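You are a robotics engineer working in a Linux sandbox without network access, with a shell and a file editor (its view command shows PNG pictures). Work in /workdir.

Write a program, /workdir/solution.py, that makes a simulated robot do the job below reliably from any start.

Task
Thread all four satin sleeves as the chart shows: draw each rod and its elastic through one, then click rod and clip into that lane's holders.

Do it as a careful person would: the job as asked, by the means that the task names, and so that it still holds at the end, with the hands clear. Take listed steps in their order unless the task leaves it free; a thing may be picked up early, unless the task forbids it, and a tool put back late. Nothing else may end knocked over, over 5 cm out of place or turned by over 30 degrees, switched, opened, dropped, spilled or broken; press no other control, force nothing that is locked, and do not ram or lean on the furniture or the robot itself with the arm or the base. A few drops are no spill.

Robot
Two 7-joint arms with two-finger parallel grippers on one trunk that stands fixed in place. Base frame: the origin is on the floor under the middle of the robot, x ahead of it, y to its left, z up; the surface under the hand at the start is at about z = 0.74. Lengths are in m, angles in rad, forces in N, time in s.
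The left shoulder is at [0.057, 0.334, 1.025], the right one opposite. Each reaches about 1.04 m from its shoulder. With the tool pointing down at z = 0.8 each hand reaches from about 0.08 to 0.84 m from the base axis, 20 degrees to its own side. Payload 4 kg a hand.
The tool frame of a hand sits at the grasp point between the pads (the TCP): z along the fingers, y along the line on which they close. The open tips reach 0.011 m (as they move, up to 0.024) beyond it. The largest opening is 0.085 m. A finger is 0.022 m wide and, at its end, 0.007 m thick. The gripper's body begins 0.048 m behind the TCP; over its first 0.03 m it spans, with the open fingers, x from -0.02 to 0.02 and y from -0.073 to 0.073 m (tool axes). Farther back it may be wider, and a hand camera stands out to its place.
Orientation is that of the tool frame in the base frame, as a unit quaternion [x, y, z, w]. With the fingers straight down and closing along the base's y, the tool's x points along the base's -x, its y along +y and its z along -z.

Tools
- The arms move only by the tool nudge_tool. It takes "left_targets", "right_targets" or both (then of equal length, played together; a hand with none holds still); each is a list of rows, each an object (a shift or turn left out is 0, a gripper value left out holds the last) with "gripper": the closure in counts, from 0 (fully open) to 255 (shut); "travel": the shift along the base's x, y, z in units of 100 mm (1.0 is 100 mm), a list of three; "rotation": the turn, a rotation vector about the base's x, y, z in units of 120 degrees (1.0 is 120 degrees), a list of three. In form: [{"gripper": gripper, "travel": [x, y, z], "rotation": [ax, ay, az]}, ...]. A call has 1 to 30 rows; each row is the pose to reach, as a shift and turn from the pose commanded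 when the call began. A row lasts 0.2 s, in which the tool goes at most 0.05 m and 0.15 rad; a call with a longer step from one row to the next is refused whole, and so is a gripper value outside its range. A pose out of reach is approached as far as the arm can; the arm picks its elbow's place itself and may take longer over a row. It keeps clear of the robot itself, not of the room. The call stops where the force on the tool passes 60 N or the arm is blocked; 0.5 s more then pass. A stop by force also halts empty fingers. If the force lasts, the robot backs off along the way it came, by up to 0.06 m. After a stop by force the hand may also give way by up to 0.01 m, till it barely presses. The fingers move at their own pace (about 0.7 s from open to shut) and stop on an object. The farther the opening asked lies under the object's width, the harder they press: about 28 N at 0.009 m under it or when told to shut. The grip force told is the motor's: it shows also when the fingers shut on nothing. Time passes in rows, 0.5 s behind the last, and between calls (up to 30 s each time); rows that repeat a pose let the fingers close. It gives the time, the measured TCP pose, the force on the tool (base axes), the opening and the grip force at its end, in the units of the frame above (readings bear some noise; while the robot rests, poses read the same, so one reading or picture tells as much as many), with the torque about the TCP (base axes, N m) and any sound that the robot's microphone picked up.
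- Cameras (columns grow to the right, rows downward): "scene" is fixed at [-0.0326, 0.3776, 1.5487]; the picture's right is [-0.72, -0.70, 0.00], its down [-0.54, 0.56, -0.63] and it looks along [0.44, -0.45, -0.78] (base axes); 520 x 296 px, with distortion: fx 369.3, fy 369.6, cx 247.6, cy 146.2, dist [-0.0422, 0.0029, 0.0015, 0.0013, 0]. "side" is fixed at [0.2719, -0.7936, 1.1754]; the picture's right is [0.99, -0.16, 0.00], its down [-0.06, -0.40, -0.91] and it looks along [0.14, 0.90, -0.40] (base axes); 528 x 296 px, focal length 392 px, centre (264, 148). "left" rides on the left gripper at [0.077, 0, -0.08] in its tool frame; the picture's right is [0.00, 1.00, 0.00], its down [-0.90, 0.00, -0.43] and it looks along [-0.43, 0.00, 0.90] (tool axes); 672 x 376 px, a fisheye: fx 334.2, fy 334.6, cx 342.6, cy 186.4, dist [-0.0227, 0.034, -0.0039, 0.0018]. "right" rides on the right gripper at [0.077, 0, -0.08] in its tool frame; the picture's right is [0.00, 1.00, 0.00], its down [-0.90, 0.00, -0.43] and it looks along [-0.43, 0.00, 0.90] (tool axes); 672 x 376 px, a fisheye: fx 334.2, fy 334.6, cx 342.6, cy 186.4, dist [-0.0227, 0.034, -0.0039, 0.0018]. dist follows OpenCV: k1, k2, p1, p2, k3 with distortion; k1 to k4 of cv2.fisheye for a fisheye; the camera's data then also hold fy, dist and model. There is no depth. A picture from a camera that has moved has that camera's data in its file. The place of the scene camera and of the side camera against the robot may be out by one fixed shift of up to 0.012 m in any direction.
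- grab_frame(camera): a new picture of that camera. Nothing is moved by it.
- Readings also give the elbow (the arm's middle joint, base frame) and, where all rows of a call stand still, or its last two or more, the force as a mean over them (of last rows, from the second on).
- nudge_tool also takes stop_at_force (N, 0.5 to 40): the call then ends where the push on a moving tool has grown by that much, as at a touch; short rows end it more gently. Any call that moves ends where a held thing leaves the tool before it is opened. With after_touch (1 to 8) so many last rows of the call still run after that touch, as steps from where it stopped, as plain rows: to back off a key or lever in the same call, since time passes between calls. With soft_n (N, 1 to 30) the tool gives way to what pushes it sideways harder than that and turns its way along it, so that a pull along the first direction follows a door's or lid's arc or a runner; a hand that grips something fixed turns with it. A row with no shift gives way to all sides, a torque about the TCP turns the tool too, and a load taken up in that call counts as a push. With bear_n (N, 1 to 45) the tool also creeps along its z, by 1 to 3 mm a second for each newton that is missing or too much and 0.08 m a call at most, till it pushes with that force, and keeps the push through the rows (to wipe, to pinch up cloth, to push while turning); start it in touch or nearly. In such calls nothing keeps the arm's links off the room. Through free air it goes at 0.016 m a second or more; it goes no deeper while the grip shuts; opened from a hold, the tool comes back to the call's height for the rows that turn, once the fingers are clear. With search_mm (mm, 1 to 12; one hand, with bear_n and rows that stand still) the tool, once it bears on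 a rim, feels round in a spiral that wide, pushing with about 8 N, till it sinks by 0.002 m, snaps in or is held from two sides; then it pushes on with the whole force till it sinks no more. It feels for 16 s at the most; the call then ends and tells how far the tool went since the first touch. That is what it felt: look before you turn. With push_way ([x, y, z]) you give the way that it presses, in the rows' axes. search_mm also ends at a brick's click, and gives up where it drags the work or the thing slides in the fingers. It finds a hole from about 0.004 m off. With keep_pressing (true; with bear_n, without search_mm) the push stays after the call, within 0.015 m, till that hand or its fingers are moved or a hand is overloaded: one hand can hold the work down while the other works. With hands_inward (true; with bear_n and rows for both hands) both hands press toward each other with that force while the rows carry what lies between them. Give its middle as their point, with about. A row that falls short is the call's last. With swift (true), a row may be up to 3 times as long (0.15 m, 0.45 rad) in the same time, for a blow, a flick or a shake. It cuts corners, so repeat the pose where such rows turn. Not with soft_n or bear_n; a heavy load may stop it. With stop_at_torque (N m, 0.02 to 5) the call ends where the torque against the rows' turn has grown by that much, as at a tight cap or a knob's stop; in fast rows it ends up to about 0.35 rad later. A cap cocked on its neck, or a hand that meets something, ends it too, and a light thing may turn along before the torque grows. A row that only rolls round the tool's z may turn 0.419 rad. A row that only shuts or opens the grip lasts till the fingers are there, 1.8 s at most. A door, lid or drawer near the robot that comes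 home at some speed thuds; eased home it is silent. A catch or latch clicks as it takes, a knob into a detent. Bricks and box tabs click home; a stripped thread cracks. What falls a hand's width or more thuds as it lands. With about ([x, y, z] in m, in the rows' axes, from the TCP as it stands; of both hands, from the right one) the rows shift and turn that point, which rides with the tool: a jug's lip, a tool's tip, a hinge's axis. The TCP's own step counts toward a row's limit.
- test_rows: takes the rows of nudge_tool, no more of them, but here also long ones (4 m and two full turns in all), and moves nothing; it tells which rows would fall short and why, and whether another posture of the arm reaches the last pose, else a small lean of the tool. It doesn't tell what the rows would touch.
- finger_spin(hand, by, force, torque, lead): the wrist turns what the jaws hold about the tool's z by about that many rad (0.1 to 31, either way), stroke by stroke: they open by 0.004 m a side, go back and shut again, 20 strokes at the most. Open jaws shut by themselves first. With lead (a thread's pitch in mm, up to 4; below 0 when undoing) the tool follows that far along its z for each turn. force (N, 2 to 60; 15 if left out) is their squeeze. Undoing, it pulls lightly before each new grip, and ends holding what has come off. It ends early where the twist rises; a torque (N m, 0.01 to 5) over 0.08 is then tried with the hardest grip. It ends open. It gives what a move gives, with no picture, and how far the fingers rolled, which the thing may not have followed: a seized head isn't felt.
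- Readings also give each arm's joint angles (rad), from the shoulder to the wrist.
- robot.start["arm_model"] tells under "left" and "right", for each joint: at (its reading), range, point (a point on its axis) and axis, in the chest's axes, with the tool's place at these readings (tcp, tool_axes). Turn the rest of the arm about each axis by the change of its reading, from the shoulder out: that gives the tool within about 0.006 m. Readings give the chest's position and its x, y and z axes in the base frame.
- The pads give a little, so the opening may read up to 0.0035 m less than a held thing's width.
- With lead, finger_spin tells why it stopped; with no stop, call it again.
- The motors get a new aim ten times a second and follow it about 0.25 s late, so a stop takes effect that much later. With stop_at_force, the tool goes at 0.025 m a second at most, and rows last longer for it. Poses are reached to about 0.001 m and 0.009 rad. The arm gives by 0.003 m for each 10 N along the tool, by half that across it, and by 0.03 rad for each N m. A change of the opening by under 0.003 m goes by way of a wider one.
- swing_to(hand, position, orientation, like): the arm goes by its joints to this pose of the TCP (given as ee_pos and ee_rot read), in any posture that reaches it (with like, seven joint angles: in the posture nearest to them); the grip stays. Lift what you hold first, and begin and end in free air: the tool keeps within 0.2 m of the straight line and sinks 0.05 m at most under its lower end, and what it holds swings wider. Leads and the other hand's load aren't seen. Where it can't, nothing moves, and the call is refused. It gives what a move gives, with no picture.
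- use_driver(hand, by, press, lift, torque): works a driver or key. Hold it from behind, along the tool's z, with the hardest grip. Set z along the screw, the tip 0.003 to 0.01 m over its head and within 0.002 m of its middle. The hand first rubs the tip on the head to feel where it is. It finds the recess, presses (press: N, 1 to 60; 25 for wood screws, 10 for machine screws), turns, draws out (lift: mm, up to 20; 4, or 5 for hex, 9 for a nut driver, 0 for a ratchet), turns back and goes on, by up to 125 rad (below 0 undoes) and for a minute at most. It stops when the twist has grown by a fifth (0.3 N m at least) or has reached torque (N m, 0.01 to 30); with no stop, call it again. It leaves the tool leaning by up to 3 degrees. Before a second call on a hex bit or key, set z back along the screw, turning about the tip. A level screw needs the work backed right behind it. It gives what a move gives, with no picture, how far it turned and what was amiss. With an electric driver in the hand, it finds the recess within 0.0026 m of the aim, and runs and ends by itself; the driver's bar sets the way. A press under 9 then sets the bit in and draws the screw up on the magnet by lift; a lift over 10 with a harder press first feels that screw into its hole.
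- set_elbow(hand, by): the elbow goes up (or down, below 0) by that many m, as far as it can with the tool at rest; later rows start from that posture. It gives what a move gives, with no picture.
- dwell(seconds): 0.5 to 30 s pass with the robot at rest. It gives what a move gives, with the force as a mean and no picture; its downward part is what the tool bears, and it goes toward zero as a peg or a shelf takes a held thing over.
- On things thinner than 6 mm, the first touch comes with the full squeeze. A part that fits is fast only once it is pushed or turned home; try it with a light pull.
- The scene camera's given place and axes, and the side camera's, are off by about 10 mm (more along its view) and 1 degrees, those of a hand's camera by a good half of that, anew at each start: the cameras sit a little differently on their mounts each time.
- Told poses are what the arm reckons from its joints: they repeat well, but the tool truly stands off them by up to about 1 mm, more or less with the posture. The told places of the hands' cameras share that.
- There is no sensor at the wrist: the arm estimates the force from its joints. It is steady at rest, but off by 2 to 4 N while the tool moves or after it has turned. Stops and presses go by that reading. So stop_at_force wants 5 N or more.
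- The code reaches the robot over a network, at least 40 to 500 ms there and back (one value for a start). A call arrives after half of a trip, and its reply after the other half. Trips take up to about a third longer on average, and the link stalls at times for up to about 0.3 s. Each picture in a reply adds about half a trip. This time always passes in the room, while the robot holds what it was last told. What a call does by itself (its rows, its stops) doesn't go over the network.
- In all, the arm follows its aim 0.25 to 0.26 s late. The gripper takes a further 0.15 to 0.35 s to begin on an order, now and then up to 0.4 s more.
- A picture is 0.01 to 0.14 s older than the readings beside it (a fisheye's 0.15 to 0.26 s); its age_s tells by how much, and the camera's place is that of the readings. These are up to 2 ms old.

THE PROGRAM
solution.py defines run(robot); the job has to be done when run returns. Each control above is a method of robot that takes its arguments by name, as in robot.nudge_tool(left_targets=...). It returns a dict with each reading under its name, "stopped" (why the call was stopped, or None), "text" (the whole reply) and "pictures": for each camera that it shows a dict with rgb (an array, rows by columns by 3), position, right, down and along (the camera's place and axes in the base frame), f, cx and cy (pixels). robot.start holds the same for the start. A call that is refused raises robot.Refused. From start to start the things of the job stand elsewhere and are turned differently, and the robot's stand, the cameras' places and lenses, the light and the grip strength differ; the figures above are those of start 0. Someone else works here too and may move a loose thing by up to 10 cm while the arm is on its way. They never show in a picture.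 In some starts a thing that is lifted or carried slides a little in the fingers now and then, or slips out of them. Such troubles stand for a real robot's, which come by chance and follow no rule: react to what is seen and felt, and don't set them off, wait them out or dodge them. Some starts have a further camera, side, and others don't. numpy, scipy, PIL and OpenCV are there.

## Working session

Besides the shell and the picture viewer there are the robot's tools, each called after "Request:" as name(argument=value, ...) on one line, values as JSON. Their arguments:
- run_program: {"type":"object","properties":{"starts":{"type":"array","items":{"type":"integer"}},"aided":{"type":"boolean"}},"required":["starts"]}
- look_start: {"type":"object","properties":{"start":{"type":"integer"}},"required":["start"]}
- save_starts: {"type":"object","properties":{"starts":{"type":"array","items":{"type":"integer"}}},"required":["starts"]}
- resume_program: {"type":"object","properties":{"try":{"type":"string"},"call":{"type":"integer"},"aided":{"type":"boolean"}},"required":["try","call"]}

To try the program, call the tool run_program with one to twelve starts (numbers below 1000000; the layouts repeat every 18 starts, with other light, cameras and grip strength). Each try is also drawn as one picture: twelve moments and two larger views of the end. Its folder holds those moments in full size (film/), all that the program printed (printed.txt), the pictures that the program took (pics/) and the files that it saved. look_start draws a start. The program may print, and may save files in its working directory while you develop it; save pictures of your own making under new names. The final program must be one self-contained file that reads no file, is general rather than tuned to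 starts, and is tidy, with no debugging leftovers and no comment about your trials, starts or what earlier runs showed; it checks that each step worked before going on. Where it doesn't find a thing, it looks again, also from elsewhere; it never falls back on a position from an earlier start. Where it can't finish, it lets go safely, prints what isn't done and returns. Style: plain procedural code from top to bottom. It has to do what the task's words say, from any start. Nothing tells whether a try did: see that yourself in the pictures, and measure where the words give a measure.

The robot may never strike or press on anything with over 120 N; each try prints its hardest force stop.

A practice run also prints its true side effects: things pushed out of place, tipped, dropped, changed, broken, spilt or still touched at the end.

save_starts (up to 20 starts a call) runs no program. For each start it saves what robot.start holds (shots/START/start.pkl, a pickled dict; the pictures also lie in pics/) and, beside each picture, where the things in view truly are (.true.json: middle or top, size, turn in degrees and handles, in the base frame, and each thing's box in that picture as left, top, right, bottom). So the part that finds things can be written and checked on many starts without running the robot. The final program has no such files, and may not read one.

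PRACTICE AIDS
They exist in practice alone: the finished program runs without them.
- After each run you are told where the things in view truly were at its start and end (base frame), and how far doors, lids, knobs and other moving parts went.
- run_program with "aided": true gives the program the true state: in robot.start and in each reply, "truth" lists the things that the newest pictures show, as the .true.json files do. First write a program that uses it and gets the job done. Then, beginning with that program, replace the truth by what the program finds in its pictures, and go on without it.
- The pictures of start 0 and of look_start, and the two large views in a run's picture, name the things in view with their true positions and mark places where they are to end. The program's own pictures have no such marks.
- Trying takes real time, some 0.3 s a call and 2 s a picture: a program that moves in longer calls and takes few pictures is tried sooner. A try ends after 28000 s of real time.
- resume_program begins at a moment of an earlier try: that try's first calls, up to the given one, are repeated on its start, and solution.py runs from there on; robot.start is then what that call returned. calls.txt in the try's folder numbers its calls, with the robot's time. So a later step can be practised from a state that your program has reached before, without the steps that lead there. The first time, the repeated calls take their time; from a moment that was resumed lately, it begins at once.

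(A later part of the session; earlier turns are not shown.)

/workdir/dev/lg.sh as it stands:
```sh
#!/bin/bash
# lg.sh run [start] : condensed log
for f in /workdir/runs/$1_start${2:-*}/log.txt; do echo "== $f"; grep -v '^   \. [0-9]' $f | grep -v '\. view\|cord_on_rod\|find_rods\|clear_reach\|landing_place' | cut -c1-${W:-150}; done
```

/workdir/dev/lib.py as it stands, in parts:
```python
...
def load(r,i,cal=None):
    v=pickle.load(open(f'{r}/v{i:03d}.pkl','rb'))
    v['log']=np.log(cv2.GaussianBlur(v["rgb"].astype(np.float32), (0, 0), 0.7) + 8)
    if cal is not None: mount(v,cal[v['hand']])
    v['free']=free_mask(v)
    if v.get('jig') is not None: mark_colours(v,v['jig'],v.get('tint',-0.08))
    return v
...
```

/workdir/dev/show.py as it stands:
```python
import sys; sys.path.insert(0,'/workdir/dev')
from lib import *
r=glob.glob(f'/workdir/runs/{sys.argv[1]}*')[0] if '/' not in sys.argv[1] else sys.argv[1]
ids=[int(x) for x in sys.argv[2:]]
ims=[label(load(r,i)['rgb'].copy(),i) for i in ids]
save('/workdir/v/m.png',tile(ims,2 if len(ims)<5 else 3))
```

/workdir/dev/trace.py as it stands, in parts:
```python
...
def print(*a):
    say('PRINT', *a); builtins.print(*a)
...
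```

```bash
cd /workdir; dev/lg.sh 030 2 | grep -v fit_jig | cut -c1-140 | sed -n '1,200p' | grep -v "^> grip_rod\|^> land_clip\|^> push_rod" | head -120
```

```text
== /workdir/runs/030_start2/log.txt
> feed_rod 3 4
  = inspect_rod [rod [100.8, 210.8, 14.0]>[101.0, 60.8, 13.9] 0.71 0.59 err [-0.6, 1.2, 0.0] yaw -0.2, []]
> take_clip 3
  = fit_clip clip [88.3, 222.3, 3.8] yaw -75 tilt 140 sc 0.65 0.21 err [0.2, 2.1, -2.8] true -74.0 140
  = fit_clip clip [88.0, 221.2, 6.9] yaw -74 tilt 140 sc 0.60 0.53 err [-0.5, 0.9, 0.6] true -74.0 140
> turn_clip_over
PRINT white lane: stopped in row 2 (left hand): the arm was blocked (upper arm on something outside); the commanded pose is now the measured
> recover
> take_clip 3
  = fit_clip clip [87.4, 220.3, 7.3] yaw -74 tilt 140 sc 0.60 0.56 err [-0.9, 0.1, 0.8] true -74.0 140
> turn_clip_over
  = refit_clip clip [87.9, 221.0, 7.0] yaw -75 tilt 140 sc 0.65 0.70 err [-0.3, 0.8, 0.3] true -74.0 140
  = fit_clip clip [77.3, 224.5, -0.3] yaw -91 tilt 1 sc 0.57 0.79 err [-0.9, 0.8, 0.7] true -91.0 0
  = refit_clip clip [77.6, 225.1, -1.2] yaw -91 tilt 1 sc 0.68 0.78 err [-0.8, 1.3, -0.2] true -91.0 0
  = refit_clip clip [77.0, 224.6, 44.8] yaw -90 tilt 3 sc 0.79 0.64 err [-0.7, 1.0, 0.8] true -91.0 0
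> take_nose 3
  = find_nose rod [101.0, 82.0, 30.0]>[101.0, -68.0, 30.0] 1.44 0.00 err [-0.9, 0.8, 0.1] yaw -0.3
> draw_through 3
> press_clip 3
  = refit_clip clip [138.6, 64.8, 17.6] yaw -90 tilt 2 sc 0.54 0.74 err [-1.0, 1.3, -0.8] true -90.0 3
> lay_rod 3
  = find_eye eye off -0.5 roll 0 [0.96 0.84 0.82 0.92] true [102.3, -175.5, 19.0] off 0.0 tilt 0
> roll_rod 3 [0]
> press_rod 3
> feed_rod 2 3
  = inspect_rod [rod [25.4, 209.5, 13.0]>[25.1, 59.5, 12.9] 0.68 0.59 err [-0.1, -0.1, -1.0] yaw -0.4, []]
> take_clip 2
  = fit_clip clip [16.4, 260.6, -0.0] yaw -99 tilt 1 sc 0.60 0.83 err [-0.4, 1.6, 1.0] true -100.0 0
  = refit_clip clip [15.9, 260.5, 0.1] yaw -100 tilt 1 sc 0.58 0.86 err [-0.8, 1.5, 1.2] true -100.0 0
  = refit_clip clip [16.2, 260.7, 45.8] yaw -98 tilt 1 sc 0.77 0.66 err [-0.9, 0.8, 0.8] true -99.0 0
> take_nose 2
  = find_nose rod [25.0, 82.5, 30.0]>[25.0, -67.5, 30.0] 1.42 0.00 err [-0.4, 0.8, 0.0] yaw -0.2
> draw_through 2
> press_clip 2
  = refit_clip clip [62.5, 64.2, 18.8] yaw -90 tilt 1 sc 0.44 0.73 err [-0.5, 0.4, 1.4] true -90.0 1
> lay_rod 2
  = find_eye eye off 0.0 roll 0 [0.96 0.83 0.81 0.91] true [26.0, -175.0, 18.9] off 0.5 tilt 0
> roll_rod 2 [0]
> press_rod 2
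> feed_rod 1 2
  = inspect_rod [rod [-51.1, 212.6, 10.9]>[-51.3, 62.6, 11.5] 0.79 0.83 err [-0.5, 3.0, -2.8] yaw -0.4, []]
> take_clip 1
  = fit_clip clip [-9.1, 274.8, 47.8] yaw 62 tilt 116 sc 0.51 -0.07 err [-2.4, -2.7, -1.6] true 64.0 108
  = fit_clip clip [0.0, 277.4, 46.2] yaw 43 tilt 123 sc 0.41 -0.17 err [-9.8, -1.6, -0.4] true 64.0 108
  = fit_clip clip [-94.7, 332.6, -2.6] yaw 180 tilt 1 sc 0.63 0.44 err [-0.5, 2.3, -2.4] true 179.0 0
  = fit_clip clip [-93.7, 330.6, 0.8] yaw 179 tilt 0 sc 0.64 0.77 err [0.2, -0.0, 1.4] true 179.0 0
  = refit_clip clip [-94.1, 331.9, -0.3] yaw 179 tilt 2 sc 0.74 0.76 err [-0.8, 1.3, 1.0] true 179.0 0
  = refit_clip clip [-93.2, 331.5, 43.6] yaw 178 tilt 10 sc 0.79 0.27 err [-2.9, 1.2, 3.1] true 180.0 1
> take_nose 1
  = find_nose rod [-51.0, 80.0, 30.0]>[-51.0, -70.0, 30.0] 1.82 0.00 err [-0.2, 1.4, 0.1] yaw -0.2
> draw_through 1
> press_clip 1
  = refit_clip clip [-12.4, 66.4, 17.9] yaw -88 tilt 8 sc 0.48 0.82 err [-0.4, 1.0, 0.1] true -88.0 9
  = refit_clip clip [-12.0, 64.0, 18.5] yaw -89 tilt 5 sc 0.49 0.70 err [-0.8, 2.6, -2.4] true -89.0 6
  = refit_clip clip [-13.2, 65.2, 18.2] yaw -88 tilt 3 sc 0.42 0.71 err [-0.8, 1.6, -1.3] true -89.0 1
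  = refit_clip clip [-12.3, 65.9, 18.2] yaw -87 tilt 1 sc 0.45 0.71 err [-1.2, 1.5, -0.8] true -90.0 2
  = refit_clip clip [-12.8, 65.8, 17.0] yaw -90 tilt 1 sc 0.49 0.74 err [-1.5, 1.7, -1.2] true -91.0 2
PRINT yellow lane: the clip doesn't click into its tray
> recover
> draw_through 1
> press_clip 1
  = refit_clip clip [-13.1, 64.5, 18.8] yaw -89 tilt 2 sc 0.54 0.78 err [-1.5, 2.4, -1.4] true -90.0 3
  = refit_clip clip [-12.7, 65.7, 16.8] yaw -89 tilt 2 sc 0.48 0.82 err [-1.0, 2.3, -1.7] true -90.0 1
  = refit_clip clip [-15.2, 65.8, 20.6] yaw -90 tilt 5 sc 0.52 0.73 err [-0.7, 3.2, -0.6] true -90.0 3
  = refit_clip clip [-12.7, 66.9, 16.7] yaw -89 tilt 2 sc 0.42 0.72 err [-0.9, 3.4, -1.8] true -88.0 4
  = refit_clip clip [-13.7, 67.4, 15.7] yaw -89 tilt 3 sc 0.48 0.73 err [-0.6, 3.6, -2.5] true -88.0 5
PRINT yellow lane: the clip doesn't click into its tray
> recover
> draw_through 1
> press_clip 1
  = refit_clip clip [-14.4, 65.4, 17.1] yaw -89 tilt 3 sc 0.50 0.79 err [-0.9, 2.6, -2.2] true -89.0 3
  = refit_clip clip [-14.7, 65.0, 16.7] yaw -89 tilt 3 sc 0.46 0.68 err [-0.8, 2.1, -3.4] true -89.0 4
  = refit_clip clip [-14.2, 64.3, 20.4] yaw -88 tilt 3 sc 0.45 0.61 err [-0.6, 1.7, -1.6] true -89.0 5
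  = refit_clip clip [-13.2, 65.5, 18.4] yaw -89 tilt 1 sc 0.45 0.66 err [0.1, 1.6, -1.8] true -89.0 2
  = refit_clip clip [-14.0, 66.8, 16.2] yaw -88 tilt 3 sc 0.50 0.66 err [-0.6, 1.9, -2.4] true -89.0 3
PRINT yellow lane: the clip doesn't click into its tray
> recover
> draw_through 1
> press_clip 1
  = refit_clip clip [-12.0, 65.6, 17.6] yaw -88 tilt 0 sc 0.55 0.63 err [0.7, 2.0, -2.9] true -89.0 4
  = refit_clip clip [-13.6, 63.6, 20.4] yaw -88 tilt 2 sc 0.48 0.63 err [-0.3, 1.2, -0.4] true -89.0 4
  = refit_clip clip [-12.3, 66.2, 15.9] yaw -90 tilt 2 sc 0.56 0.59 err [0.4, 1.9, -3.2] true -90.0 6
  = refit_clip clip [-3.3, 69.7, 25.0] yaw -64 tilt 11 sc 0.16 0.49 err [6.8, 12.7, -2.8] true -44.0 58
PRINT yellow lane: the clip isn't in the hand as it should be
> recover
> take_clip 1
  = fit_clip clip [-38.9, 57.6, 13.3] yaw -100 tilt 28 sc 0.54 0.87 err [-0.4, 2.2, -0.7] true -100.0 29
  = refit_clip clip [-39.9, 57.4, 13.5] yaw -100 tilt 28 sc 0.52 0.90 err [-1.1, 2.0, -0.5] true -100.0 29
  = refit_clip clip [-40.2, 58.0, 46.5] yaw -100 tilt 30 sc 0.49 0.63 err [-1.2, 1.7, -0.8] true -100.0 29
> draw_through 1
> press_clip 1
  = refit_clip clip [-12.8, 65.4, 16.4] yaw -90 tilt 1 sc 0.43 0.72 err [-0.6, 2.3, -2.4] true -90.0 2
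  = refit_clip clip [-13.5, 65.1, 17.8] yaw -90 tilt 0 sc 0.47 0.70 err [-0.3, 1.3, -2.7] true -90.0 3
  = refit_clip clip [-14.4, 65.1, 20.5] yaw -90 tilt 2 sc 0.38 0.70 err [-0.8, 1.8, -0.6] true -90.0 3
  = refit_clip clip [-14.4, 64.9, 17.3] yaw -89 tilt 2 sc 0.35 0.71 err [-0.6, 1.4, -1.1] true -89.0 3
> lay_rod 1
  = find_eye eye off -0.5 roll -45 [0.82 0.69 0.96 0.85] true [-49.8, -175.7, 18.0] off -0.2 tilt 45
> roll_rod 1 [1]
> press_rod 1
> feed_rod 0 1
  = inspect_rod [rod [-84.3, 200.4, 3.1]>[-137.9, 60.9, 15.8] 0.70 0.52 err [-2.0, -1.3, -0.5] yaw -0.3, []]
> take_clip 0
  = fit_clip clip [-106.8, 255.1, 29.2] yaw -170 tilt 98 sc 0.61 0.14 err [0.1, 0.7, 0.3] true -171.0 98
> push_clip_over
  = fit_clip clip [-105.8, 258.8, 27.8] yaw -174 tilt 99 sc 0.76 0.05 err [0.1, 1.2, -1.6] true -174.0 98
> push_clip_over
  = fit_clip clip [-98.2, 224.4, -0.4] yaw -135 tilt 1 sc 0.54 0.61 err [-0.0, 1.8, -0.2] true -136.0 0
  = refit_clip clip [-98.9, 224.2, 0.2] yaw -136 tilt 2 sc 0.56 0.78 err [-1.4, 1.2, 1.3] true -136.0 0
  = refit_clip clip [-98.1, 224.3, 44.9] yaw -133 tilt 3 sc 0.79 0.52 err [-0.5, 1.5, 0.7] true -133.0 1
> take_nose 0
  = find_nose rod [-127.0, 99.5, 30.0]>[-127.0, -50.5, 30.0] 0.80 0.00 err [-0.7, -3.2, 0.0] yaw -0.2
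PRINT red lane: the fingers didn't close on the rod alone
> recover
> take_nose 0
  = find_nose None
PRINT red lane: the rod's nose isn't to be seen
> recover
> take_nose 0
  = find_nose None
```

```bash
cd /workdir; cat > dev/lg.sh <<'E'
#!/bin/bash
# lg.sh run [start] [from-pattern] [lines] : condensed log
for f in /workdir/runs/$1_start${2:-*}/log.txt; do echo "== $f"; grep -v '^   \. [0-9]' $f | grep -v '\. view\|cord_on_rod\|find_rods\|clear_reach\|landing_place\|fit_jig\|^> grip_rod\|^> land_clip\|^> push_rod\|^> recover' | sed -n "/${3:-.}/,\$p" | head -${4:-200} | cut -c1-${W:-140}; done
E
dev/lg.sh 030 3 "feed_rod 2" 40; dev/lg.sh 030 7 "feed_rod 0" 30; dev/lg.sh 030 10 . 14; for s in 0 7 8; do grep -h "find_eye\|^> roll_rod" runs/030_start$s/log.txt | cut -c1-110; done
```

```text
== /workdir/runs/030_start3/log.txt
> feed_rod 2 3
  = inspect_rod [rod [24.5, 209.1, 14.7]>[24.3, 59.1, 14.7] 0.70 0.64 err [-0.1, 0.3, 0.8] yaw -0.3, []]
> take_clip 2
  = fit_clip clip [38.8, 238.4, 28.9] yaw -102 tilt 99 sc 0.64 0.11 err [0.5, 2.1, -0.1] true -102.0 98
> push_clip_over
  = fit_clip clip [5.3, 243.1, 0.2] yaw -124 tilt 0 sc 0.54 0.67 err [0.6, 1.3, 0.9] true -124.0 0
  = refit_clip clip [5.4, 244.1, 0.7] yaw -124 tilt 1 sc 0.71 0.87 err [0.6, 2.0, 1.7] true -124.0 0
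  = refit_clip clip [6.5, 243.7, 45.0] yaw -123 tilt 2 sc 0.81 0.66 err [0.4, 2.0, 0.4] true -121.0 1
> take_nose 2
  = find_nose rod [20.1, 84.4, 30.0]>[26.1, -65.5, 30.0] 1.40 0.00 err [-1.9, 1.3, 0.2] yaw 2.2
> draw_through 2
> press_clip 2
  = refit_clip clip [67.4, 61.4, 34.0] yaw -81 tilt 37 sc 0.11 -0.16 err [18.8, -22.7, -1.0] true 79.0 86
PRINT blue lane: the clip isn't in the hand as it should be
> take_clip 2
  = fit_clip clip [141.8, 42.2, 6.2] yaw -90 tilt 0 sc 0.47 0.76 err [-0.2, 1.2, -0.0] true -90.0 0
  = fit_clip clip [142.0, 42.9, 5.2] yaw -90 tilt 2 sc 0.65 0.99 err [0.1, 1.4, -0.4] true -90.0 0
  = refit_clip clip [141.5, 42.7, 6.1] yaw -90 tilt 1 sc 0.63 0.88 err [-0.4, 1.4, 0.2] true -90.0 0
  = refit_clip clip [142.4, 43.3, 47.3] yaw -89 tilt 8 sc 0.74 0.58 err [-0.3, -0.6, 5.3] true -90.0 0
> draw_through 2
> press_clip 2
  = refit_clip clip [62.1, 65.3, 16.5] yaw -91 tilt 7 sc 0.67 0.77 err [-0.2, 1.6, 0.1] true -91.0 8
PRINT blue lane: the jig has moved
> take_clip 2
  = fit_clip clip [58.2, 87.5, 10.2] yaw -91 tilt 12 sc 0.36 0.93 err [0.3, 1.0, 0.6] true -90.0 12
  = refit_clip clip [58.2, 87.9, 9.4] yaw -91 tilt 12 sc 0.49 0.97 err [0.3, 1.5, -0.4] true -90.0 12
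  = refit_clip clip [57.8, 88.6, 44.6] yaw -90 tilt 11 sc 0.63 0.74 err [-0.2, 1.1, 0.1] true -89.0 12
> take_nose 2
  = find_nose rod [25.8, -18.7, 33.0]>[19.9, -167.0, 10.7] 1.19 0.00 err [-1.7, 14.1, 0.9] yaw -3.1
> draw_through 2
> press_clip 2
  = refit_clip clip [63.2, 66.6, 16.6] yaw -89 tilt 2 sc 0.55 0.71 err [-0.4, 1.9, -0.2] true -90.0 1
PRINT blue lane: the jig has moved
> take_clip 2
  = fit_clip clip [64.0, 74.1, 6.1] yaw -91 tilt 1 sc 0.61 0.96 err [0.2, 1.2, 1.0] true -91.0 0
  = refit_clip clip [64.2, 74.3, 6.6] yaw -91 tilt 1 sc 0.66 0.95 err [0.5, 1.4, 1.6] true -91.0 0
  = refit_clip clip [64.6, 75.2, 42.6] yaw -91 tilt 3 sc 0.78 0.69 err [0.5, 1.8, -0.8] true -91.0 0
> take_nose 2
  = find_nose rod [22.2, 99.5, 30.0]>[25.2, -50.5, 30.0] 0.88 0.00 err [-6.3, 99.4, 9.0] yaw -7.7
PRINT blue lane: the fingers met something beside the rod
== /workdir/runs/030_start7/log.txt
> feed_rod 0 1
  = inspect_rod [rod [-127.6, 208.6, 14.9]>[-127.7, 58.6, 14.9] 0.64 0.66 err [0.5, -0.6, 1.1] yaw 0.2, []]
> take_clip 0
  = fit_clip clip [-77.9, 289.9, 45.3] yaw 54 tilt 109 sc 0.60 -0.13 err [1.0, 1.7, -2.9] true 55.0 108
> push_clip_over
PRINT red lane: stopped in row 7 (left hand): the force on the tool changed by as much as was asked; the commanded pose now lies on the row'
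> take_clip 0
  = fit_clip clip [-115.9, 235.6, 2.6] yaw -125 tilt 4 sc 0.62 0.81 err [1.4, 1.2, 0.8] true -126.0 4
  = fit_clip clip [-116.0, 235.5, 2.0] yaw -125 tilt 3 sc 0.64 0.99 err [1.1, 1.0, 0.7] true -126.0 4
  = refit_clip clip [-115.3, 236.1, 1.4] yaw -126 tilt 3 sc 0.65 0.95 err [1.7, 1.3, 0.3] true -126.0 4
  = refit_clip clip [-114.8, 235.5, 45.1] yaw -126 tilt 3 sc 0.82 0.76 err [2.0, 0.8, 1.2] true -125.0 4
> take_nose 0
  = find_nose rod [-127.0, 84.5, 30.0]>[-127.0, -65.5, 30.0] 1.76 0.00 err [0.3, 0.5, 0.2] yaw 0.2
> draw_through 0
> press_clip 0
  = refit_clip clip [-89.3, 64.6, 16.8] yaw -91 tilt 1 sc 0.70 0.81 err [0.3, 1.2, 0.0] true -91.0 1
> lay_rod 0
  = find_eye eye off -0.5 roll 0 [0.78 0.69 0.7  0.78] true [-126.9, -176.1, 17.8] off -0.6 tilt 0
PRINT red lane: the rod doesn't lie in its holder
> take_nose 0
  = find_nose None
PRINT red lane: the rod's nose isn't to be seen
> take_nose 0
  = find_nose None
PRINT red lane: the rod's nose isn't to be seen
> take_nose 0
  = find_nose None
PRINT red lane: the rod's nose isn't to be seen
> take_nose 0
  = find_nose None
== /workdir/runs/030_start10/log.txt
> feed_rod 3 4
  = inspect_rod [rod [-41.6, 237.9, 4.6]>[-191.3, 228.5, 4.6] 0.65 0.76 err [-1.3, 1.9, 2.4] yaw 0.7, []]
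> take_clip 3
  = fit_clip clip [10.3, 245.4, 2.2] yaw -84 tilt 7 sc 0.57 0.95 err [0.1, 0.9, 0.5] true -84.0 7
  = refit_clip clip [10.3, 246.0, 2.0] yaw -84 tilt 7 sc 0.64 0.94 err [-0.1, 1.4, 0.4] true -84.0 7
  = refit_clip clip [9.2, 245.8, 45.7] yaw -83 tilt 8 sc 0.78 0.70 err [-0.4, 0.8, 1.4] true -83.0 7
> take_nose 3
  = find_nose None
PRINT white lane: the rod's nose isn't to be seen
> take_nose 3
  = find_nose None
PRINT white lane: the rod's nose isn't to be seen
> take_nose 3
  = find_nose None
  = find_eye eye off 0.0 roll -45 [0.82 0.68 0.95 0.83] true [101.0, -175.8, 18.0] off -0.3 tilt 45
> roll_rod 3 [1]
  = find_eye eye off 0.8 roll 0 [0.95 0.8  0.84 0.88] true [100.0, -174.7, 19.0] off 0.8 tilt 4
> roll_rod 3 [0]
  = find_eye eye off -2.5 roll 0 [0.94 0.81 0.81 0.88] true [24.3, -177.7, 19.9] off -2.2 tilt 0
> roll_rod 2 [0]
  = find_eye eye off -0.3 roll -45 [0.9  0.75 0.9  0.89] true [-51.2, -175.6, 18.9] off -0.1 tilt 20
> roll_rod 1 [1]
  = find_eye eye off 0.3 roll 0 [0.95 0.85 0.82 0.89] true [-127.1, -174.8, 19.9] off 0.7 tilt 0
> roll_rod 0 [0]
  = find_eye eye off -0.3 roll 45 [0.89 0.93 0.71 0.88] true [101.1, -176.1, 18.8] off -0.6 tilt 24
> roll_rod 3 [-1]
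  = find_eye eye off -0.3 roll 0 [0.97 0.83 0.83 0.94] true [25.1, -175.8, 18.8] off -0.3 tilt 0
> roll_rod 2 [0]
  = find_eye eye off -0.8 roll 0 [0.95 0.83 0.81 0.91] true [-50.7, -176.4, 17.8] off -0.9 tilt 0
> roll_rod 1 [0]
  = find_eye eye off -0.5 roll 0 [0.78 0.69 0.7  0.78] true [-126.9, -176.1, 17.8] off -0.6 tilt 0
  = find_eye eye off -0.8 roll 90 [0.87 0.84 0.83 0.96] true [100.9, -177.4, 18.0] off -1.9 tilt 90
> roll_rod 3 [-1]
  = find_eye eye off -0.5 roll 45 [0.82 0.97 0.66 0.83] true [100.8, -176.6, 19.0] off -1.1 tilt 45
> roll_rod 3 [-1]
  = find_eye eye off -0.5 roll 90 [0.87 0.85 0.84 0.96] true [24.9, -177.4, 18.0] off -1.9 tilt 90
> roll_rod 2 [-1]
  = find_eye eye off -0.3 roll 45 [0.83 0.97 0.67 0.84] true [25.0, -176.2, 17.9] off -0.7 tilt 45
> roll_rod 2 [-1]
  = find_eye eye off -1.3 roll 45 [0.9  0.93 0.71 0.89] true [-51.1, -177.3, 18.9] off -1.8 tilt 27
> roll_rod 1 [-1]
  = find_eye eye off -1.0 roll 0 [0.96 0.83 0.82 0.91] true [-127.3, -176.9, 17.9] off -1.4 tilt 0
> roll_rod 0 [0]
```

```bash
cd /workdir; awk '/clear_reach/{p=1} /take_clip/{if(p)exit} p' runs/030_start10/log.txt | cut -c1-150; echo; awk '/feed_rod 0/{q=1} /clear_reach/{if(q)p=1} /take_clip/{if(p)exit} p' runs/030_start2/log.txt | cut -c1-150 | tail -12; echo;  awk '/turn_clip_over/{p=1} /recover/{if(p)exit} p' runs/030_start2/log.txt | cut -c1-190; awk '/feed_rod 2/{q=1} /draw_through/{if(q)p=1} /recover/{if(p)exit} p' runs/030_start3/log.txt | cut -c1-190
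```

```text
  = clear_reach 0.052
> grip_rod 0.052
   . 38.4 l [-93.3, 234.3, 93.7] [4.0, 0.0, 0.0] F [-0.1, -0.7, -1.6] w 0.0205 e 0.4  
   . 39.3 l [-94.3, 234.6, 59.1] [4.0, 0.0, 0.0] F [0.2, 1.1, -2.6] w 0.0205 e 0.38  
   . view 14 left
   . 42.3 l [-93.3, 235.1, 24.1] [4.0, -0.0, 0.0] F [0.3, -0.9, 3.2] w 0.0205 e 0.36 stopped in row 10 (left hand): the force on the tool changed by a
   . 43.1 l [-93.8, 233.8, 24.3] [4.0, 0.0, 0.0] F [0.5, 0.6, 1.3] w 0.0205 e 0.36  
   . 44.6 l [-93.7, 233.7, 24.5] [4.0, 0.0, 0.0] F [0.2, 0.7, 1.9] w 0.0048 e 0.36  
   . 46.0 l [-93.9, 234.5, 110.5] [4.0, 0.0, 0.0] F [0.6, 0.4, -0.9] w 0.0048 e 0.41  
  = landing_place [0.02, 0.305]
> land_clip 0.02 0.305
   . 49.5 l [19.8, 253.0, 191.6] [90.0, 0.0, 0.0] F [-0.1, 0.2, 5.8] w 0.0048 e 0.4  
   . 54.1 l [19.7, 252.5, 367.1] [90.0, 0.0, 0.0] F [0.9, 1.6, 4.2] w 0.0048 e 0.42  
   . 59.1 l [19.2, 252.8, 309.5] [90.0, 0.0, 0.0] F [0.8, 1.1, 6.7] w 0.0048 e 0.42  
   . 62.1 l [19.9, 12.2, 152.1] [90.0, 0.0, 0.0] F [0.1, -0.8, 4.8] w 0.0048 e 0.25  
> push_rod_in 3
   . 64.3 l [100.4, 152.5, 112.0] [90.0, 0.0, 0.0] F [0.1, -0.8, 5.7] w 0.0048 e 0.32  
   . 67.0 l [101.0, 152.3, 57.1] [90.0, 0.0, 0.0] F [-0.3, -0.5, 1.2] w 0.0048 e 0.3  
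   . 71.6 l [100.9, 53.7, 56.7] [90.0, 0.0, 0.0] F [0.5, 2.2, -2.0] w 0.0048 e 0.25  
   . 72.3 l [100.9, 53.8, 53.8] [90.0, 0.0, 0.0] F [0.4, 2.3, -1.2] w 0.0048 e 0.25  
   . 73.9 l [100.9, 53.8, 54.0] [90.0, 0.0, 0.0] F [1.1, 2.2, -1.3] w 0.0128 e 0.25  
   . 75.0 l [100.4, 77.8, 53.0] [90.0, 0.0, 0.0] F [1.5, 1.4, -1.1] w 0.0128 e 0.26  
   . 76.8 l [100.5, 77.6, 53.3] [90.0, 0.0, 0.0] F [0.9, 2.0, -2.4] w 0.0 e 0.26  
   . 78.3 l [101.3, 54.3, 55.3] [90.0, 0.0, 0.0] F [0.3, 2.5, 2.0] w 0.0 e 0.25  
   . 79.8 l [101.0, 53.0, 54.2] [90.0, 0.0, 0.0] F [0.8, 0.3, 0.1] w 0.0128 e 0.25  
   . 81.0 l [101.1, 53.4, 109.9] [90.0, 0.0, 0.0] F [-0.2, 0.8, -1.8] w 0.0128 e 0.26  

   . 661.0 l [-90.0, 33.0, 150.6] [91.0, 5.0, 0.0] F [-0.9, 0.0, 1.0] w 0.0048 e 0.27  ['hardest press of base, trunk or arm so far: 45 N', 'stops so 
> push_rod_in 0
   . 663.0 l [-127.6, 158.8, 111.3] [91.0, 5.0, 0.0] F [1.2, 0.9, -1.5] w 0.0048 e 0.34  ['hardest press of base, trunk or arm so far: 45 N', 'stops s
   . 665.7 l [-127.4, 158.4, 56.4] [91.0, 5.0, 0.0] F [-0.3, -1.1, 2.8] w 0.0048 e 0.31  ['hardest press of base, trunk or arm so far: 45 N', 'stops s
   . 671.0 l [-127.4, 53.6, 57.2] [91.0, 5.0, 0.0] F [0.5, -1.9, -0.5] w 0.0048 e 0.26  ['hardest press of base, trunk or arm so far: 45 N', 'stops so
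   . 671.8 l [-127.5, 53.9, 53.8] [91.0, 5.0, 0.0] F [1.2, -1.0, -0.4] w 0.0048 e 0.26  ['hardest press of base, trunk or arm so far: 45 N', 'stops so
   . 673.3 l [-127.6, 53.9, 53.9] [91.0, 5.0, 0.0] F [0.8, -1.0, 0.2] w 0.0128 e 0.25  ['hardest press of base, trunk or arm so far: 45 N', 'stops so 
   . 674.2 l [-127.8, 72.8, 52.9] [91.0, 5.0, 0.0] F [-1.5, 0.0, 2.2] w 0.0128 e 0.26  ['hardest press of base, trunk or arm so far: 45 N', 'stops so 
   . 675.8 l [-127.5, 73.0, 52.5] [91.0, 5.0, 0.0] F [-1.4, 0.6, 1.9] w 0.0 e 0.26  ['hardest press of base, trunk or arm so far: 45 N', 'stops so far
   . 676.9 l [-127.1, 65.6, 53.5] [91.0, 5.0, -0.0] F [0.0, -0.2, -1.4] w 0.0 e 0.26 stopped in row 3 (left hand): the held thing left the tool; the c
   . 678.5 l [-127.2, 65.7, 53.4] [91.0, 5.0, -0.0] F [0.3, -0.1, -1.1] w 0.0128 e 0.26  ['hardest press of base, trunk or arm so far: 45 N', 'stops s
   . 679.6 l [-127.0, 65.4, 110.0] [91.0, 5.0, -0.0] F [0.2, 0.7, -2.4] w 0.0128 e 0.28  ['hardest press of base, trunk or arm so far: 45 N', 'stops s

> turn_clip_over
   . 97.0 l [113.0, 256.8, 106.5] [94.0, -11.0, -3.0] F [-1.2, 2.3, 3.0] w 0.0296 e 0.46  
   . 98.1 l [101.5, 266.4, 103.5] [97.0, -22.0, -6.0] F [1.0, 1.2, 0.0] w 0.0296 e 0.51  
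   . 99.3 l [89.8, 276.7, 99.6] [100.0, -33.0, -10.0] F [0.1, 1.8, -0.7] w 0.0296 e 0.61  
   . 103.3 l [77.5, 268.7, 95.8] [100.0, -38.0, -11.0] F [2.3, 2.7, 1.6] w 0.0296 e 0.67 stopped in row 2 (left hand): the arm was blocked (upper arm on something outside); the commanded pos
PRINT white lane: stopped in row 2 (left hand): the arm was blocked (upper arm on something outside); the commanded pose is now the measured one
> draw_through 2
   . 286.1 r [25.6, -53.8, 49.8] [-90.0, 0.0, 0.0] F [0.9, -1.7, -1.7] w 0.0053 e -0.14  
   . 288.4 l [8.2, 277.1, 92.0] [89.0, -2.0, 2.0] F [1.1, -1.2, -2.5] w 0.0123 e 0.39  
   . 288.4 r [25.5, -114.5, 50.3] [-90.0, 0.0, 0.0] F [1.6, 12.4, -1.8] w 0.0048 e -0.18  
   . 291.4 l [63.4, 179.7, 84.2] [89.0, -2.0, 2.0] F [-3.1, 2.5, -2.8] w 0.0123 e 0.33  
   . 291.4 r [25.6, -204.1, 50.3] [-90.0, 0.0, 0.0] F [0.8, 19.0, -0.4] w 0.0048 e -0.24  
   . 293.8 l [63.8, 100.2, 72.9] [89.0, -2.0, 2.0] F [-1.4, 5.0, -2.3] w 0.0017 e 0.28  
   . 293.8 r [25.1, -231.2, 50.2] [-90.0, 0.0, 0.0] F [0.7, 15.0, -2.3] w 0.0048 e -0.25  
> press_clip 2
   . 295.0 l [64.8, 99.3, 67.0] [89.0, -2.0, 2.0] F [2.1, 3.4, 1.8] w 0.0017 e 0.28  
   . view 39 left
  = refit_clip clip [67.4, 61.4, 34.0] yaw -81 tilt 37 sc 0.11 -0.16 err [18.8, -22.7, -1.0] true 79.0 86
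PRINT blue lane: the clip isn't in the hand as it should be
```

```bash
cd /workdir; grep -n "view 3[0-9]\|^> [tdpf]" runs/030_start3/log.txt | sed -n '1,40p' | tr '\n' ' '; python dev/show.py runs/030_start3 30 31 33 35 36 39
```

```text
27:> feed_rod 3 4 58:> push_rod_in 3 69:> take_clip 3 84:> take_nose 3 97:> draw_through 3 105:> press_clip 3 133:> press_rod 3 138:> feed_rod 2 3 169:> push_rod_in 2 180:> take_clip 2 182:   . view 30 left 184:   . view 31 left 186:> push_clip_over 192:   . view 32 left 194:   . view 33 left 198:   . view 34 left 203:   . view 35 left 205:> take_nose 2 207:   . view 36 right 209:   . view 37 right 215:   . view 38 right 218:> draw_through 2 226:> press_clip 2 228:   . view 39 left 234:> take_clip 2 258:> draw_through 2 264:> press_clip 2 286:> take_clip 2 301:> take_nose 2 314:> draw_through 2 320:> press_clip 2 342:> take_clip 2 357:> take_nose 2 373:> take_nose 2 389:> take_nose 2 405:> take_nose 2 421:> take_nose 2 
```

View /workdir/v/m.png

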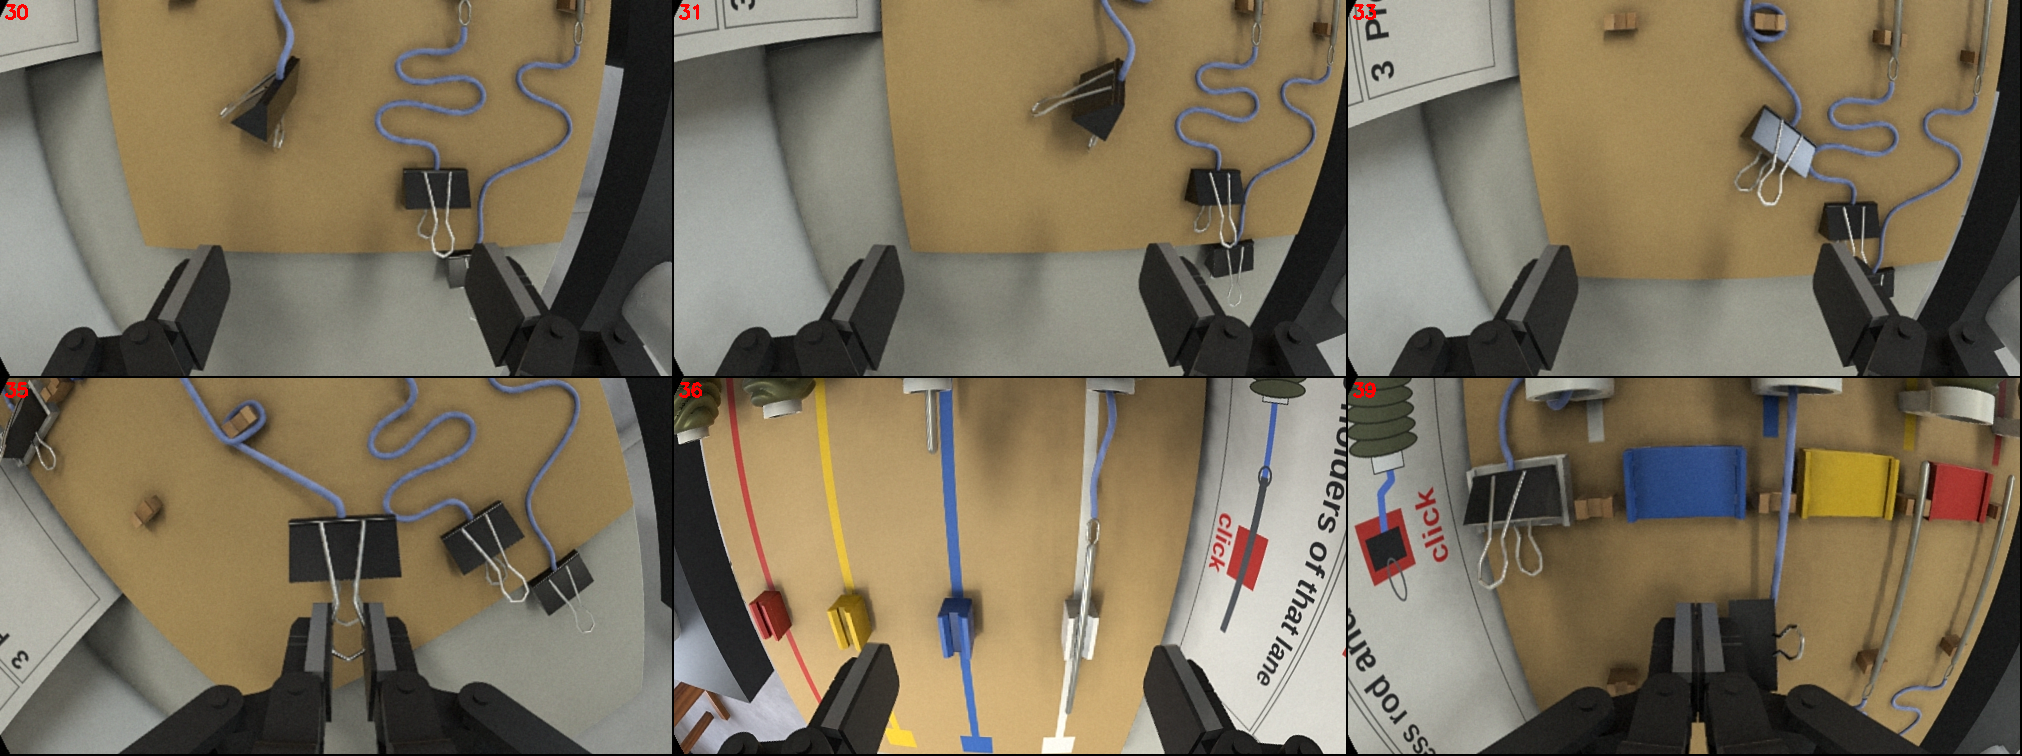

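```bash
cd /workdir; awk '/PRINT white/{p=1} /take_nose/{if(p)exit} p' runs/030_start2/log.txt | grep '^   \. [0-9]' | cut -c1-100 | head -24; awk '$2>96 && $2<116' runs/030_start2/calls.txt | cut -c1-60; python - <<'E'
import pickle
s=pickle.load(open('/workdir/shots/2/start.pkl','rb'))
for j in s['arm_model']['left']['joints'] if 'joints' in s['arm_model']['left'] else s['arm_model']['left'].items(): print(j)
E
sed -n 1,150p src/d_clip.py
```

```text
   . 104.5 l [77.5, 268.7, 95.8] [100.0, -38.0, -11.0] F [2.6, 2.9, 1.6] w 0.0336 e 0.67  ['hardest 
   . 105.6 r [-0.1, -289.1, 150.8] [-89.0, 0.0, 0.0] F [0.4, -0.3, -0.5] w 0.0852 e -0.21  ['hardest
   . 107.1 l [68.9, 262.2, 99.5] [98.0, -29.0, -8.0] F [1.8, 1.8, 0.2] w 0.0852 e 0.52  ['hardest pr
   . 108.3 l [60.5, 256.6, 103.2] [96.0, -19.0, -6.0] F [0.4, 3.1, 0.3] w 0.0852 e 0.44  ['hardest p
   . 109.4 l [52.7, 250.6, 106.5] [93.0, -10.0, -3.0] F [-0.8, 1.4, 1.0] w 0.0852 e 0.4  ['hardest p
   . 110.6 l [43.8, 245.1, 109.9] [91.0, 0.0, 0.0] F [-1.3, 2.2, -0.5] w 0.0852 e 0.36  ['hardest pr
   . 111.9 l [123.8, 245.3, 109.4] [91.0, 0.0, 0.0] F [-0.5, 0.7, 0.6] w 0.0852 e 0.35  ['hardest pr
   . 114.0 l [112.5, 255.3, 107.1] [94.0, -11.0, -3.0] F [0.3, 2.1, 0.2] w 0.0296 e 0.4  ['hardest p
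   . 115.2 l [100.5, 265.5, 103.3] [97.0, -22.0, -6.0] F [1.0, 1.0, -1.1] w 0.0296 e 0.46  ['hardest
   . 116.5 l [89.1, 275.9, 100.1] [100.0, -33.0, -9.0] F [0.7, 3.1, 1.0] w 0.0296 e 0.56  ['hardest 
   . 119.1 l [77.8, 286.8, 96.7] [103.0, -44.0, -12.0] F [1.0, 1.1, 1.5] w 0.0296 e 0.6  ['hardest p
   . 121.6 l [67.1, 297.2, 93.0] [106.0, -55.0, -16.0] F [2.0, 3.2, -1.5] w 0.0296 e 0.52  ['hardest
   . 122.7 l [67.0, 296.3, 63.6] [106.0, -55.0, -16.0] F [1.0, 2.1, -0.9] w 0.0296 e 0.44  ['hardest
   . 125.0 l [75.3, 263.8, 42.3] [106.0, -55.0, -16.0] F [2.2, 1.0, 0.4] w 0.0296 e 0.41  ['hardest 
   . 126.6 l [75.3, 263.9, 42.3] [106.0, -55.0, -16.0] F [1.8, 1.0, 0.5] w 0.0124 e 0.41  ['hardest 
   . 127.9 l [75.6, 264.1, 97.3] [106.0, -55.0, -16.0] F [1.0, -0.2, 0.2] w 0.0124 e 0.43  ['hardest
   . 130.9 l [77.2, 262.5, 99.3] [188.0, -45.0, -8.0] F [1.7, 1.0, 1.5] w 0.0124 e 0.45  ['hardest p
   . 133.8 l [78.6, 261.7, 100.9] [271.0, -36.0, -0.0] F [-1.6, 1.2, 1.6] w 0.0124 e 0.42  ['hardest
   . 136.6 l [78.5, 261.1, 45.8] [271.0, -36.0, -0.0] F [-0.6, -1.9, 0.1] w 0.0124 e 0.41  ['hardest
   . 138.3 l [78.4, 261.2, 45.7] [271.0, -36.0, -0.0] F [-0.6, -1.8, 0.2] w 0.0352 e 0.41  ['hardest
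   . 139.5 l [78.0, 284.7, 79.1] [271.0, -36.0, -0.0] F [1.5, 0.6, -1.1] w 0.0352 e 0.43  ['hardest 
   . 140.4 l [78.8, 284.6, 109.5] [271.0, -36.0, -0.0] F [-0.2, -0.1, -1.2] w 0.0352 e 0.44  ['harde
   . 142.8 l [65.0, 267.3, 110.4] [211.0, -24.0, -0.0] F [1.2, -2.7, -0.9] w 0.0852 e 0.42  ['hardes
   . 145.1 l [51.5, 251.0, 110.3] [151.0, -12.0, -0.0] F [2.3, -1.8, -0.8] w 0.0852 e 0.41  ['hardes
67 97.0 s nudge_tool
68 98.1 s nudge_tool
69 99.3 s nudge_tool
70 101.2 s set_elbow
71 103.3 s nudge_tool
72 104.5 s nudge_tool
73 105.6 s nudge_tool
74 107.1 s nudge_tool
75 108.3 s nudge_tool
76 109.4 s nudge_tool
77 110.6 s nudge_tool
78 110.6 s grab_frame
79 111.9 s nudge_tool
80 112.0 s grab_frame
81 114.0 s nudge_tool
82 115.2 s nudge_tool
('at', [0.00035, 0.33475, -0.65921, 1.42977, 0.20333, 1.44531, 2.48448])
('range', [[-3.05433, 3.05433], [-2.19911, 2.19911], [-3.05433, 3.05433], [0.03491, 2.53073], [-3.05433, 3.05433], [-2.04204, 2.04204], [-3.05433, 3.05433]])
('point', [[0.06, 0.33, -0.1284], [0.06, 0.3354, 0.0], [0.1291, 0.3417, 0.1987], [0.1946, 0.3367, 0.3987], [0.3546, 0.2052, 0.374], [0.4376, 0.1408, 0.3608], [0.4375, 0.1405, 0.1934]])
('axis', [[0.0, 0.0, -1.0], [0.0003, 1.0, 0.0], [0.3286, -0.0001, 0.9445], [0.5787, 0.7903, -0.2013], [0.7852, -0.6066, -0.1244], [0.6113, 0.7914, -0.0009], [0.0, -0.0011, -1.0]])
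('slides', [False, False, False, False, False, False, False])
('tcp', [0.4375, 0.1403, 0.0513])
('tool_axes', [[-1.0, 0.0005, 0.0], [0.0005, 1.0, -0.0011], [0.0, -0.0011, -1.0]])


# ---------------------------------------------------------------- the clips: model and fit
# The clip frame has its origin under the middle of the mouth: a runs back toward the handles,
# b across the clip and c up from the base. The base is the one long face that shows no wires.

CLIP_CORNERS = np.array([[a, b, c] for a, c in ((0, 0), (0.024, 0), (0.0185, 0.0195), (0, 0.004))
                         for b in (-0.0205, 0.0205)])
CLIP_MIDDLE = np.array([0.0135, 0, 0.0069])
CLIP_FLIP = Rotation.from_rotvec(np.pi * unit(np.array([21.25, 0, 7.75]))).as_matrix()
CLIP_FACES = np.unique(ConvexHull(CLIP_CORNERS).equations.round(6), axis=0)
CLIP_TOUCH = np.abs(CLIP_CORNERS @ CLIP_FACES[:, :3].T + CLIP_FACES[:, 3]) < 1e-5
CLIP_EDGES = np.array([(i, j, *np.flatnonzero(CLIP_TOUCH[i] & CLIP_TOUCH[j])) for i in range(8) for j in range(i)
                       if np.count_nonzero(CLIP_TOUCH[i] & CLIP_TOUCH[j]) == 2])
PATCH_STEP, PATCH_HALF = 0.0004, 200
RANDOM = np.random.default_rng(0)


def wire_points(bends, count):
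    """Evenly spaced points on both legs of a handle, from its bends in mm."""
    bends = np.array(bends) / 1000
    run = np.concatenate([[0], np.cumsum(np.linalg.norm(np.diff(bends, axis=0), axis=1))])
    leg = np.stack([np.interp((np.arange(count) + 0.5) / count * run[-1], run, column) for column in bends.T], 1)
    return np.vstack([leg, leg * [1, -1, 1]])


CLIP_WIRES = np.vstack([
    wire_points([(0.6, 8, 6), (23, 2.8, 26), (31, 6.5, 33), (36, 5.5, 37.3), (38.5, 0, 39.3)], 14),
    wire_points([(25, 3.7, 1), (30.5, 2.8, 1), (41.5, 6.5, 1), (48, 5.5, 1), (51, 0, 1)], 7)])


def make_patch(view, target):
    """An undistorted cut-out round a place, with maps of what is dark and of what is a bright wire."""
    along = unit(target - view["place"])
    right = unit(np.cross(view["axes"][:, 1], along))
    axes = np.stack([right, np.cross(along, right), along], 1)
    steps = np.arange(-PATCH_HALF, PATCH_HALF + 1) * PATCH_STEP
    pixels = project(view, target + steps[None, :, None] * axes[:, 0] + steps[:, None, None] * axes[:, 1])
    log, free = sample(view["log"], pixels), (sample(view["free"], pixels) > 0.99).astype(np.float32)
    bright, cord = log.max(2), sample(view["cord"], pixels)
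    level = np.percentile(bright[free > 0], 65) if free.any() else 0.0
    dark = np.clip((level - cv2.morphologyEx(bright, cv2.MORPH_OPEN, disc(5)) - 0.2) / 1.1, 0, 1).astype(np.float32)
    ridge = cv2.morphologyEx(log[..., 1], cv2.MORPH_TOPHAT, disc(5))
    wire = np.clip((ridge - 0.04) / (0.22 + 0.6 * dark), 0, 1) * (1 - cv2.dilate(cord, disc(2)))
    maps = {blur: np.dstack([cv2.GaussianBlur(dark, (0, 0), blur),
                             cv2.GaussianBlur(cv2.dilate(wire, disc(blur - 1)), (0, 0), blur), free])
            for blur in (1, 2, 4, 6)}
    return {"place": view["place"], "axes": axes, "maps": maps, "log": log,
            "focal": np.linalg.norm(target - view["place"]) / PATCH_STEP}


def patch_pixels(patch, turns, middles, points):
    """Where points of the clip fall in a patch, for many poses of the clip."""
    local = (points - CLIP_MIDDLE).astype(np.float32) @ (turns.transpose(0, 2, 1) @ patch["axes"]).astype(np.float32)
    local += ((middles - patch["place"]) @ patch["axes"]).astype(np.float32)[:, None]
    return local[..., :2] * (np.float32(patch["focal"]) / local[..., 2:]) + PATCH_HALF


def clip_scores(patches, turns, middles, blur):
    """For many poses, how well the body's outline and the wires match, each from about 0 to 1."""
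    sums = np.zeros((4, len(turns)))
    for patch in patches:
        eye = np.einsum("nij,ni->nj", turns, patch["place"] - middles) + CLIP_MIDDLE
        above = eye @ CLIP_FACES[:, :3].T + CLIP_FACES[:, 3]
        corners = patch_pixels(patch, turns, middles, CLIP_CORNERS)
        first, run = corners[:, CLIP_EDGES[:, 0]], corners[:, CLIP_EDGES[:, 1]] - corners[:, CLIP_EDGES[:, 0]]
        length = np.hypot(run[..., 0], run[..., 1]) + 1e-6
        normals = run[..., ::-1] * np.float32([1, -1])
        normals *= (np.sign(((first - corners.mean(1, keepdims=True)) * normals).sum(2)) * (1 + blur) / length)[..., None]
        points = first[:, :, None] + run[:, :, None] * np.float32([[0.14], [0.38], [0.62], [0.86]])
        inner, outer = (sample(patch["maps"][blur], points + side * normals[:, :, None]) for side in (-1, 1))
        on_outline = above[:, CLIP_EDGES[:, 2]] * above[:, CLIP_EDGES[:, 3]] < 0
        weights = (length * on_outline)[..., None] * inner[..., 2] * outer[..., 2]
        sums[0] += (weights * np.tanh((inner[..., 0] - outer[..., 0]) / 0.35)).sum((1, 2))
        sums[1] += weights.sum((1, 2))

        clear = (CLIP_WIRES @ CLIP_FACES[:, :3].T + CLIP_FACES[:, 3]).astype(np.float32)
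        slope = above.astype(np.float32)[:, None] - clear + 1e-9
        crossing = -clear / slope
        hidden = np.where(slope < 0, crossing, 0).max(2) < np.where(slope > 0, crossing, 1).min(2)
        wires = sample(patch["maps"][blur], patch_pixels(patch, turns, middles, CLIP_WIRES))
        weights = ~hidden * wires[..., 2]
        sums[2] += (weights * (wires[..., 1] - 0.3)).sum(1)
        sums[3] += wires[..., 2].sum(1)
    return sums[0] / (sums[1] + 200), sums[2] / (sums[3] + 10) / 0.55


def rest_heights(turns):
    """How high the middle of a clip lies over what it rests on."""
    return -(turns[:, 2] @ (np.vstack([CLIP_CORNERS, CLIP_WIRES]) - CLIP_MIDDLE).T).min(1)


def refine_clip(patches, turns, middles, stages, floor=None):
    """Improve poses by random steps that get finer, keeping fewer and fewer of the best."""
    def match(blur):
        afloat = 0 if floor is None else np.abs(middles[:, 2] - rest_heights(turns) - floor)
        return sum(clip_scores(patches, turns, middles, blur)) - 12 * np.clip(afloat - 0.003, 0, 0.025)

    for keep, flip, tries, blur, spread in stages:
        best = np.argsort(-match(blur))[:keep]
        turns, middles = turns[best], middles[best]
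        if flip:
            turns, middles = np.vstack([turns, turns @ CLIP_FLIP]), np.vstack([middles, middles])
        for _ in range(4):
            noise = RANDOM.normal(size=(len(turns), tries, 6)) * RANDOM.uniform(0.2, 1, (len(turns), tries, 1)) * spread
            noise[:, 0] = 0
            noise = noise.reshape(-1, 6)
            turns = Rotation.from_rotvec(noise[:, :3] * 60).as_matrix() @ np.repeat(turns, tries, 0)
            middles = np.repeat(middles, tries, 0) + noise[:, 3:]
            scores = match(blur).reshape(-1, tries)
            best = scores.argmax(1) + tries * np.arange(len(scores))
            turns, middles = turns[best], middles[best]
    best = match(1).argmax()
    outline_match, wire_match = clip_scores(patches, turns, middles, 1)
    return SimpleNamespace(axes=turns[best], middle=middles[best], origin=middles[best] - turns[best] @ CLIP_MIDDLE,
                           outline=outline_match[best], wires=wire_match[best])


FINE_STAGES = ((10, True, 40, 2, 0.0012), (4, False, 100, 1, 0.0006), (2, False, 150, 1, 0.0003))


def clip_turns(pitches, count):
    """Random orientations of a clip that lies with its mouth raised by about one of these angles (degrees)."""
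    angles = np.stack([RANDOM.uniform(0, 360, count), RANDOM.choice(pitches, count), np.zeros(count)], 1)
    return Rotation.from_euler("ZYX", angles + RANDOM.normal(size=(count, 3)) * 5, degrees=True).as_matrix()


def fit_clip(views, sights, floor):
    """The pose of the clip whose body lies on these lines of sight, given as (camera's place, point)."""
    turns = np.vstack([clip_turns([0, 108, -139], 1500), Rotation.random(3500, random_state=RANDOM).as_matrix()])
    places, points = np.array(sights)[RANDOM.integers(len(sights), size=len(turns))].transpose(1, 0, 2)
    heights = floor + rest_heights(turns) + RANDOM.exponential(0.002, len(turns))
    middles = places + (points - places) * ((heights - places[:, 2]) / (points - places)[:, 2])[:, None]
    patches = [make_patch(view, middles.mean(0)) for view in views]
    stages = ((250, False, 10, 6, 0.004), (40, True, 25, 4, 0.0025)) + FINE_STAGES
    return refine_clip(patches, turns, middles, stages, floor)


def refit_clip(views, origin, axes):
    """The pose of a clip that is about where it is expected."""
    middle = origin + axes @ CLIP_MIDDLE
    patches = [make_patch(view, middle) for view in views]
    noise = RANDOM.normal(size=(600, 6)) * RANDOM.uniform(0, 1, (600, 1)) * 0.004
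    turns = Rotation.from_rotvec(noise[:, :3] * 60).as_matrix() @ axes
    stages = ((20, False, 30, 4, 0.002), (8, False, 60, 2, 0.0012)) + FINE_STAGES[1:]
    return refine_clip(patches, turns, middle + noise[:, 3:], stages)


def is_clip(clip):
    return clip is not None and clip.outline > 0.15 and (clip.outline + clip.wires > 0.75 or clip.outline > 0.55)
```

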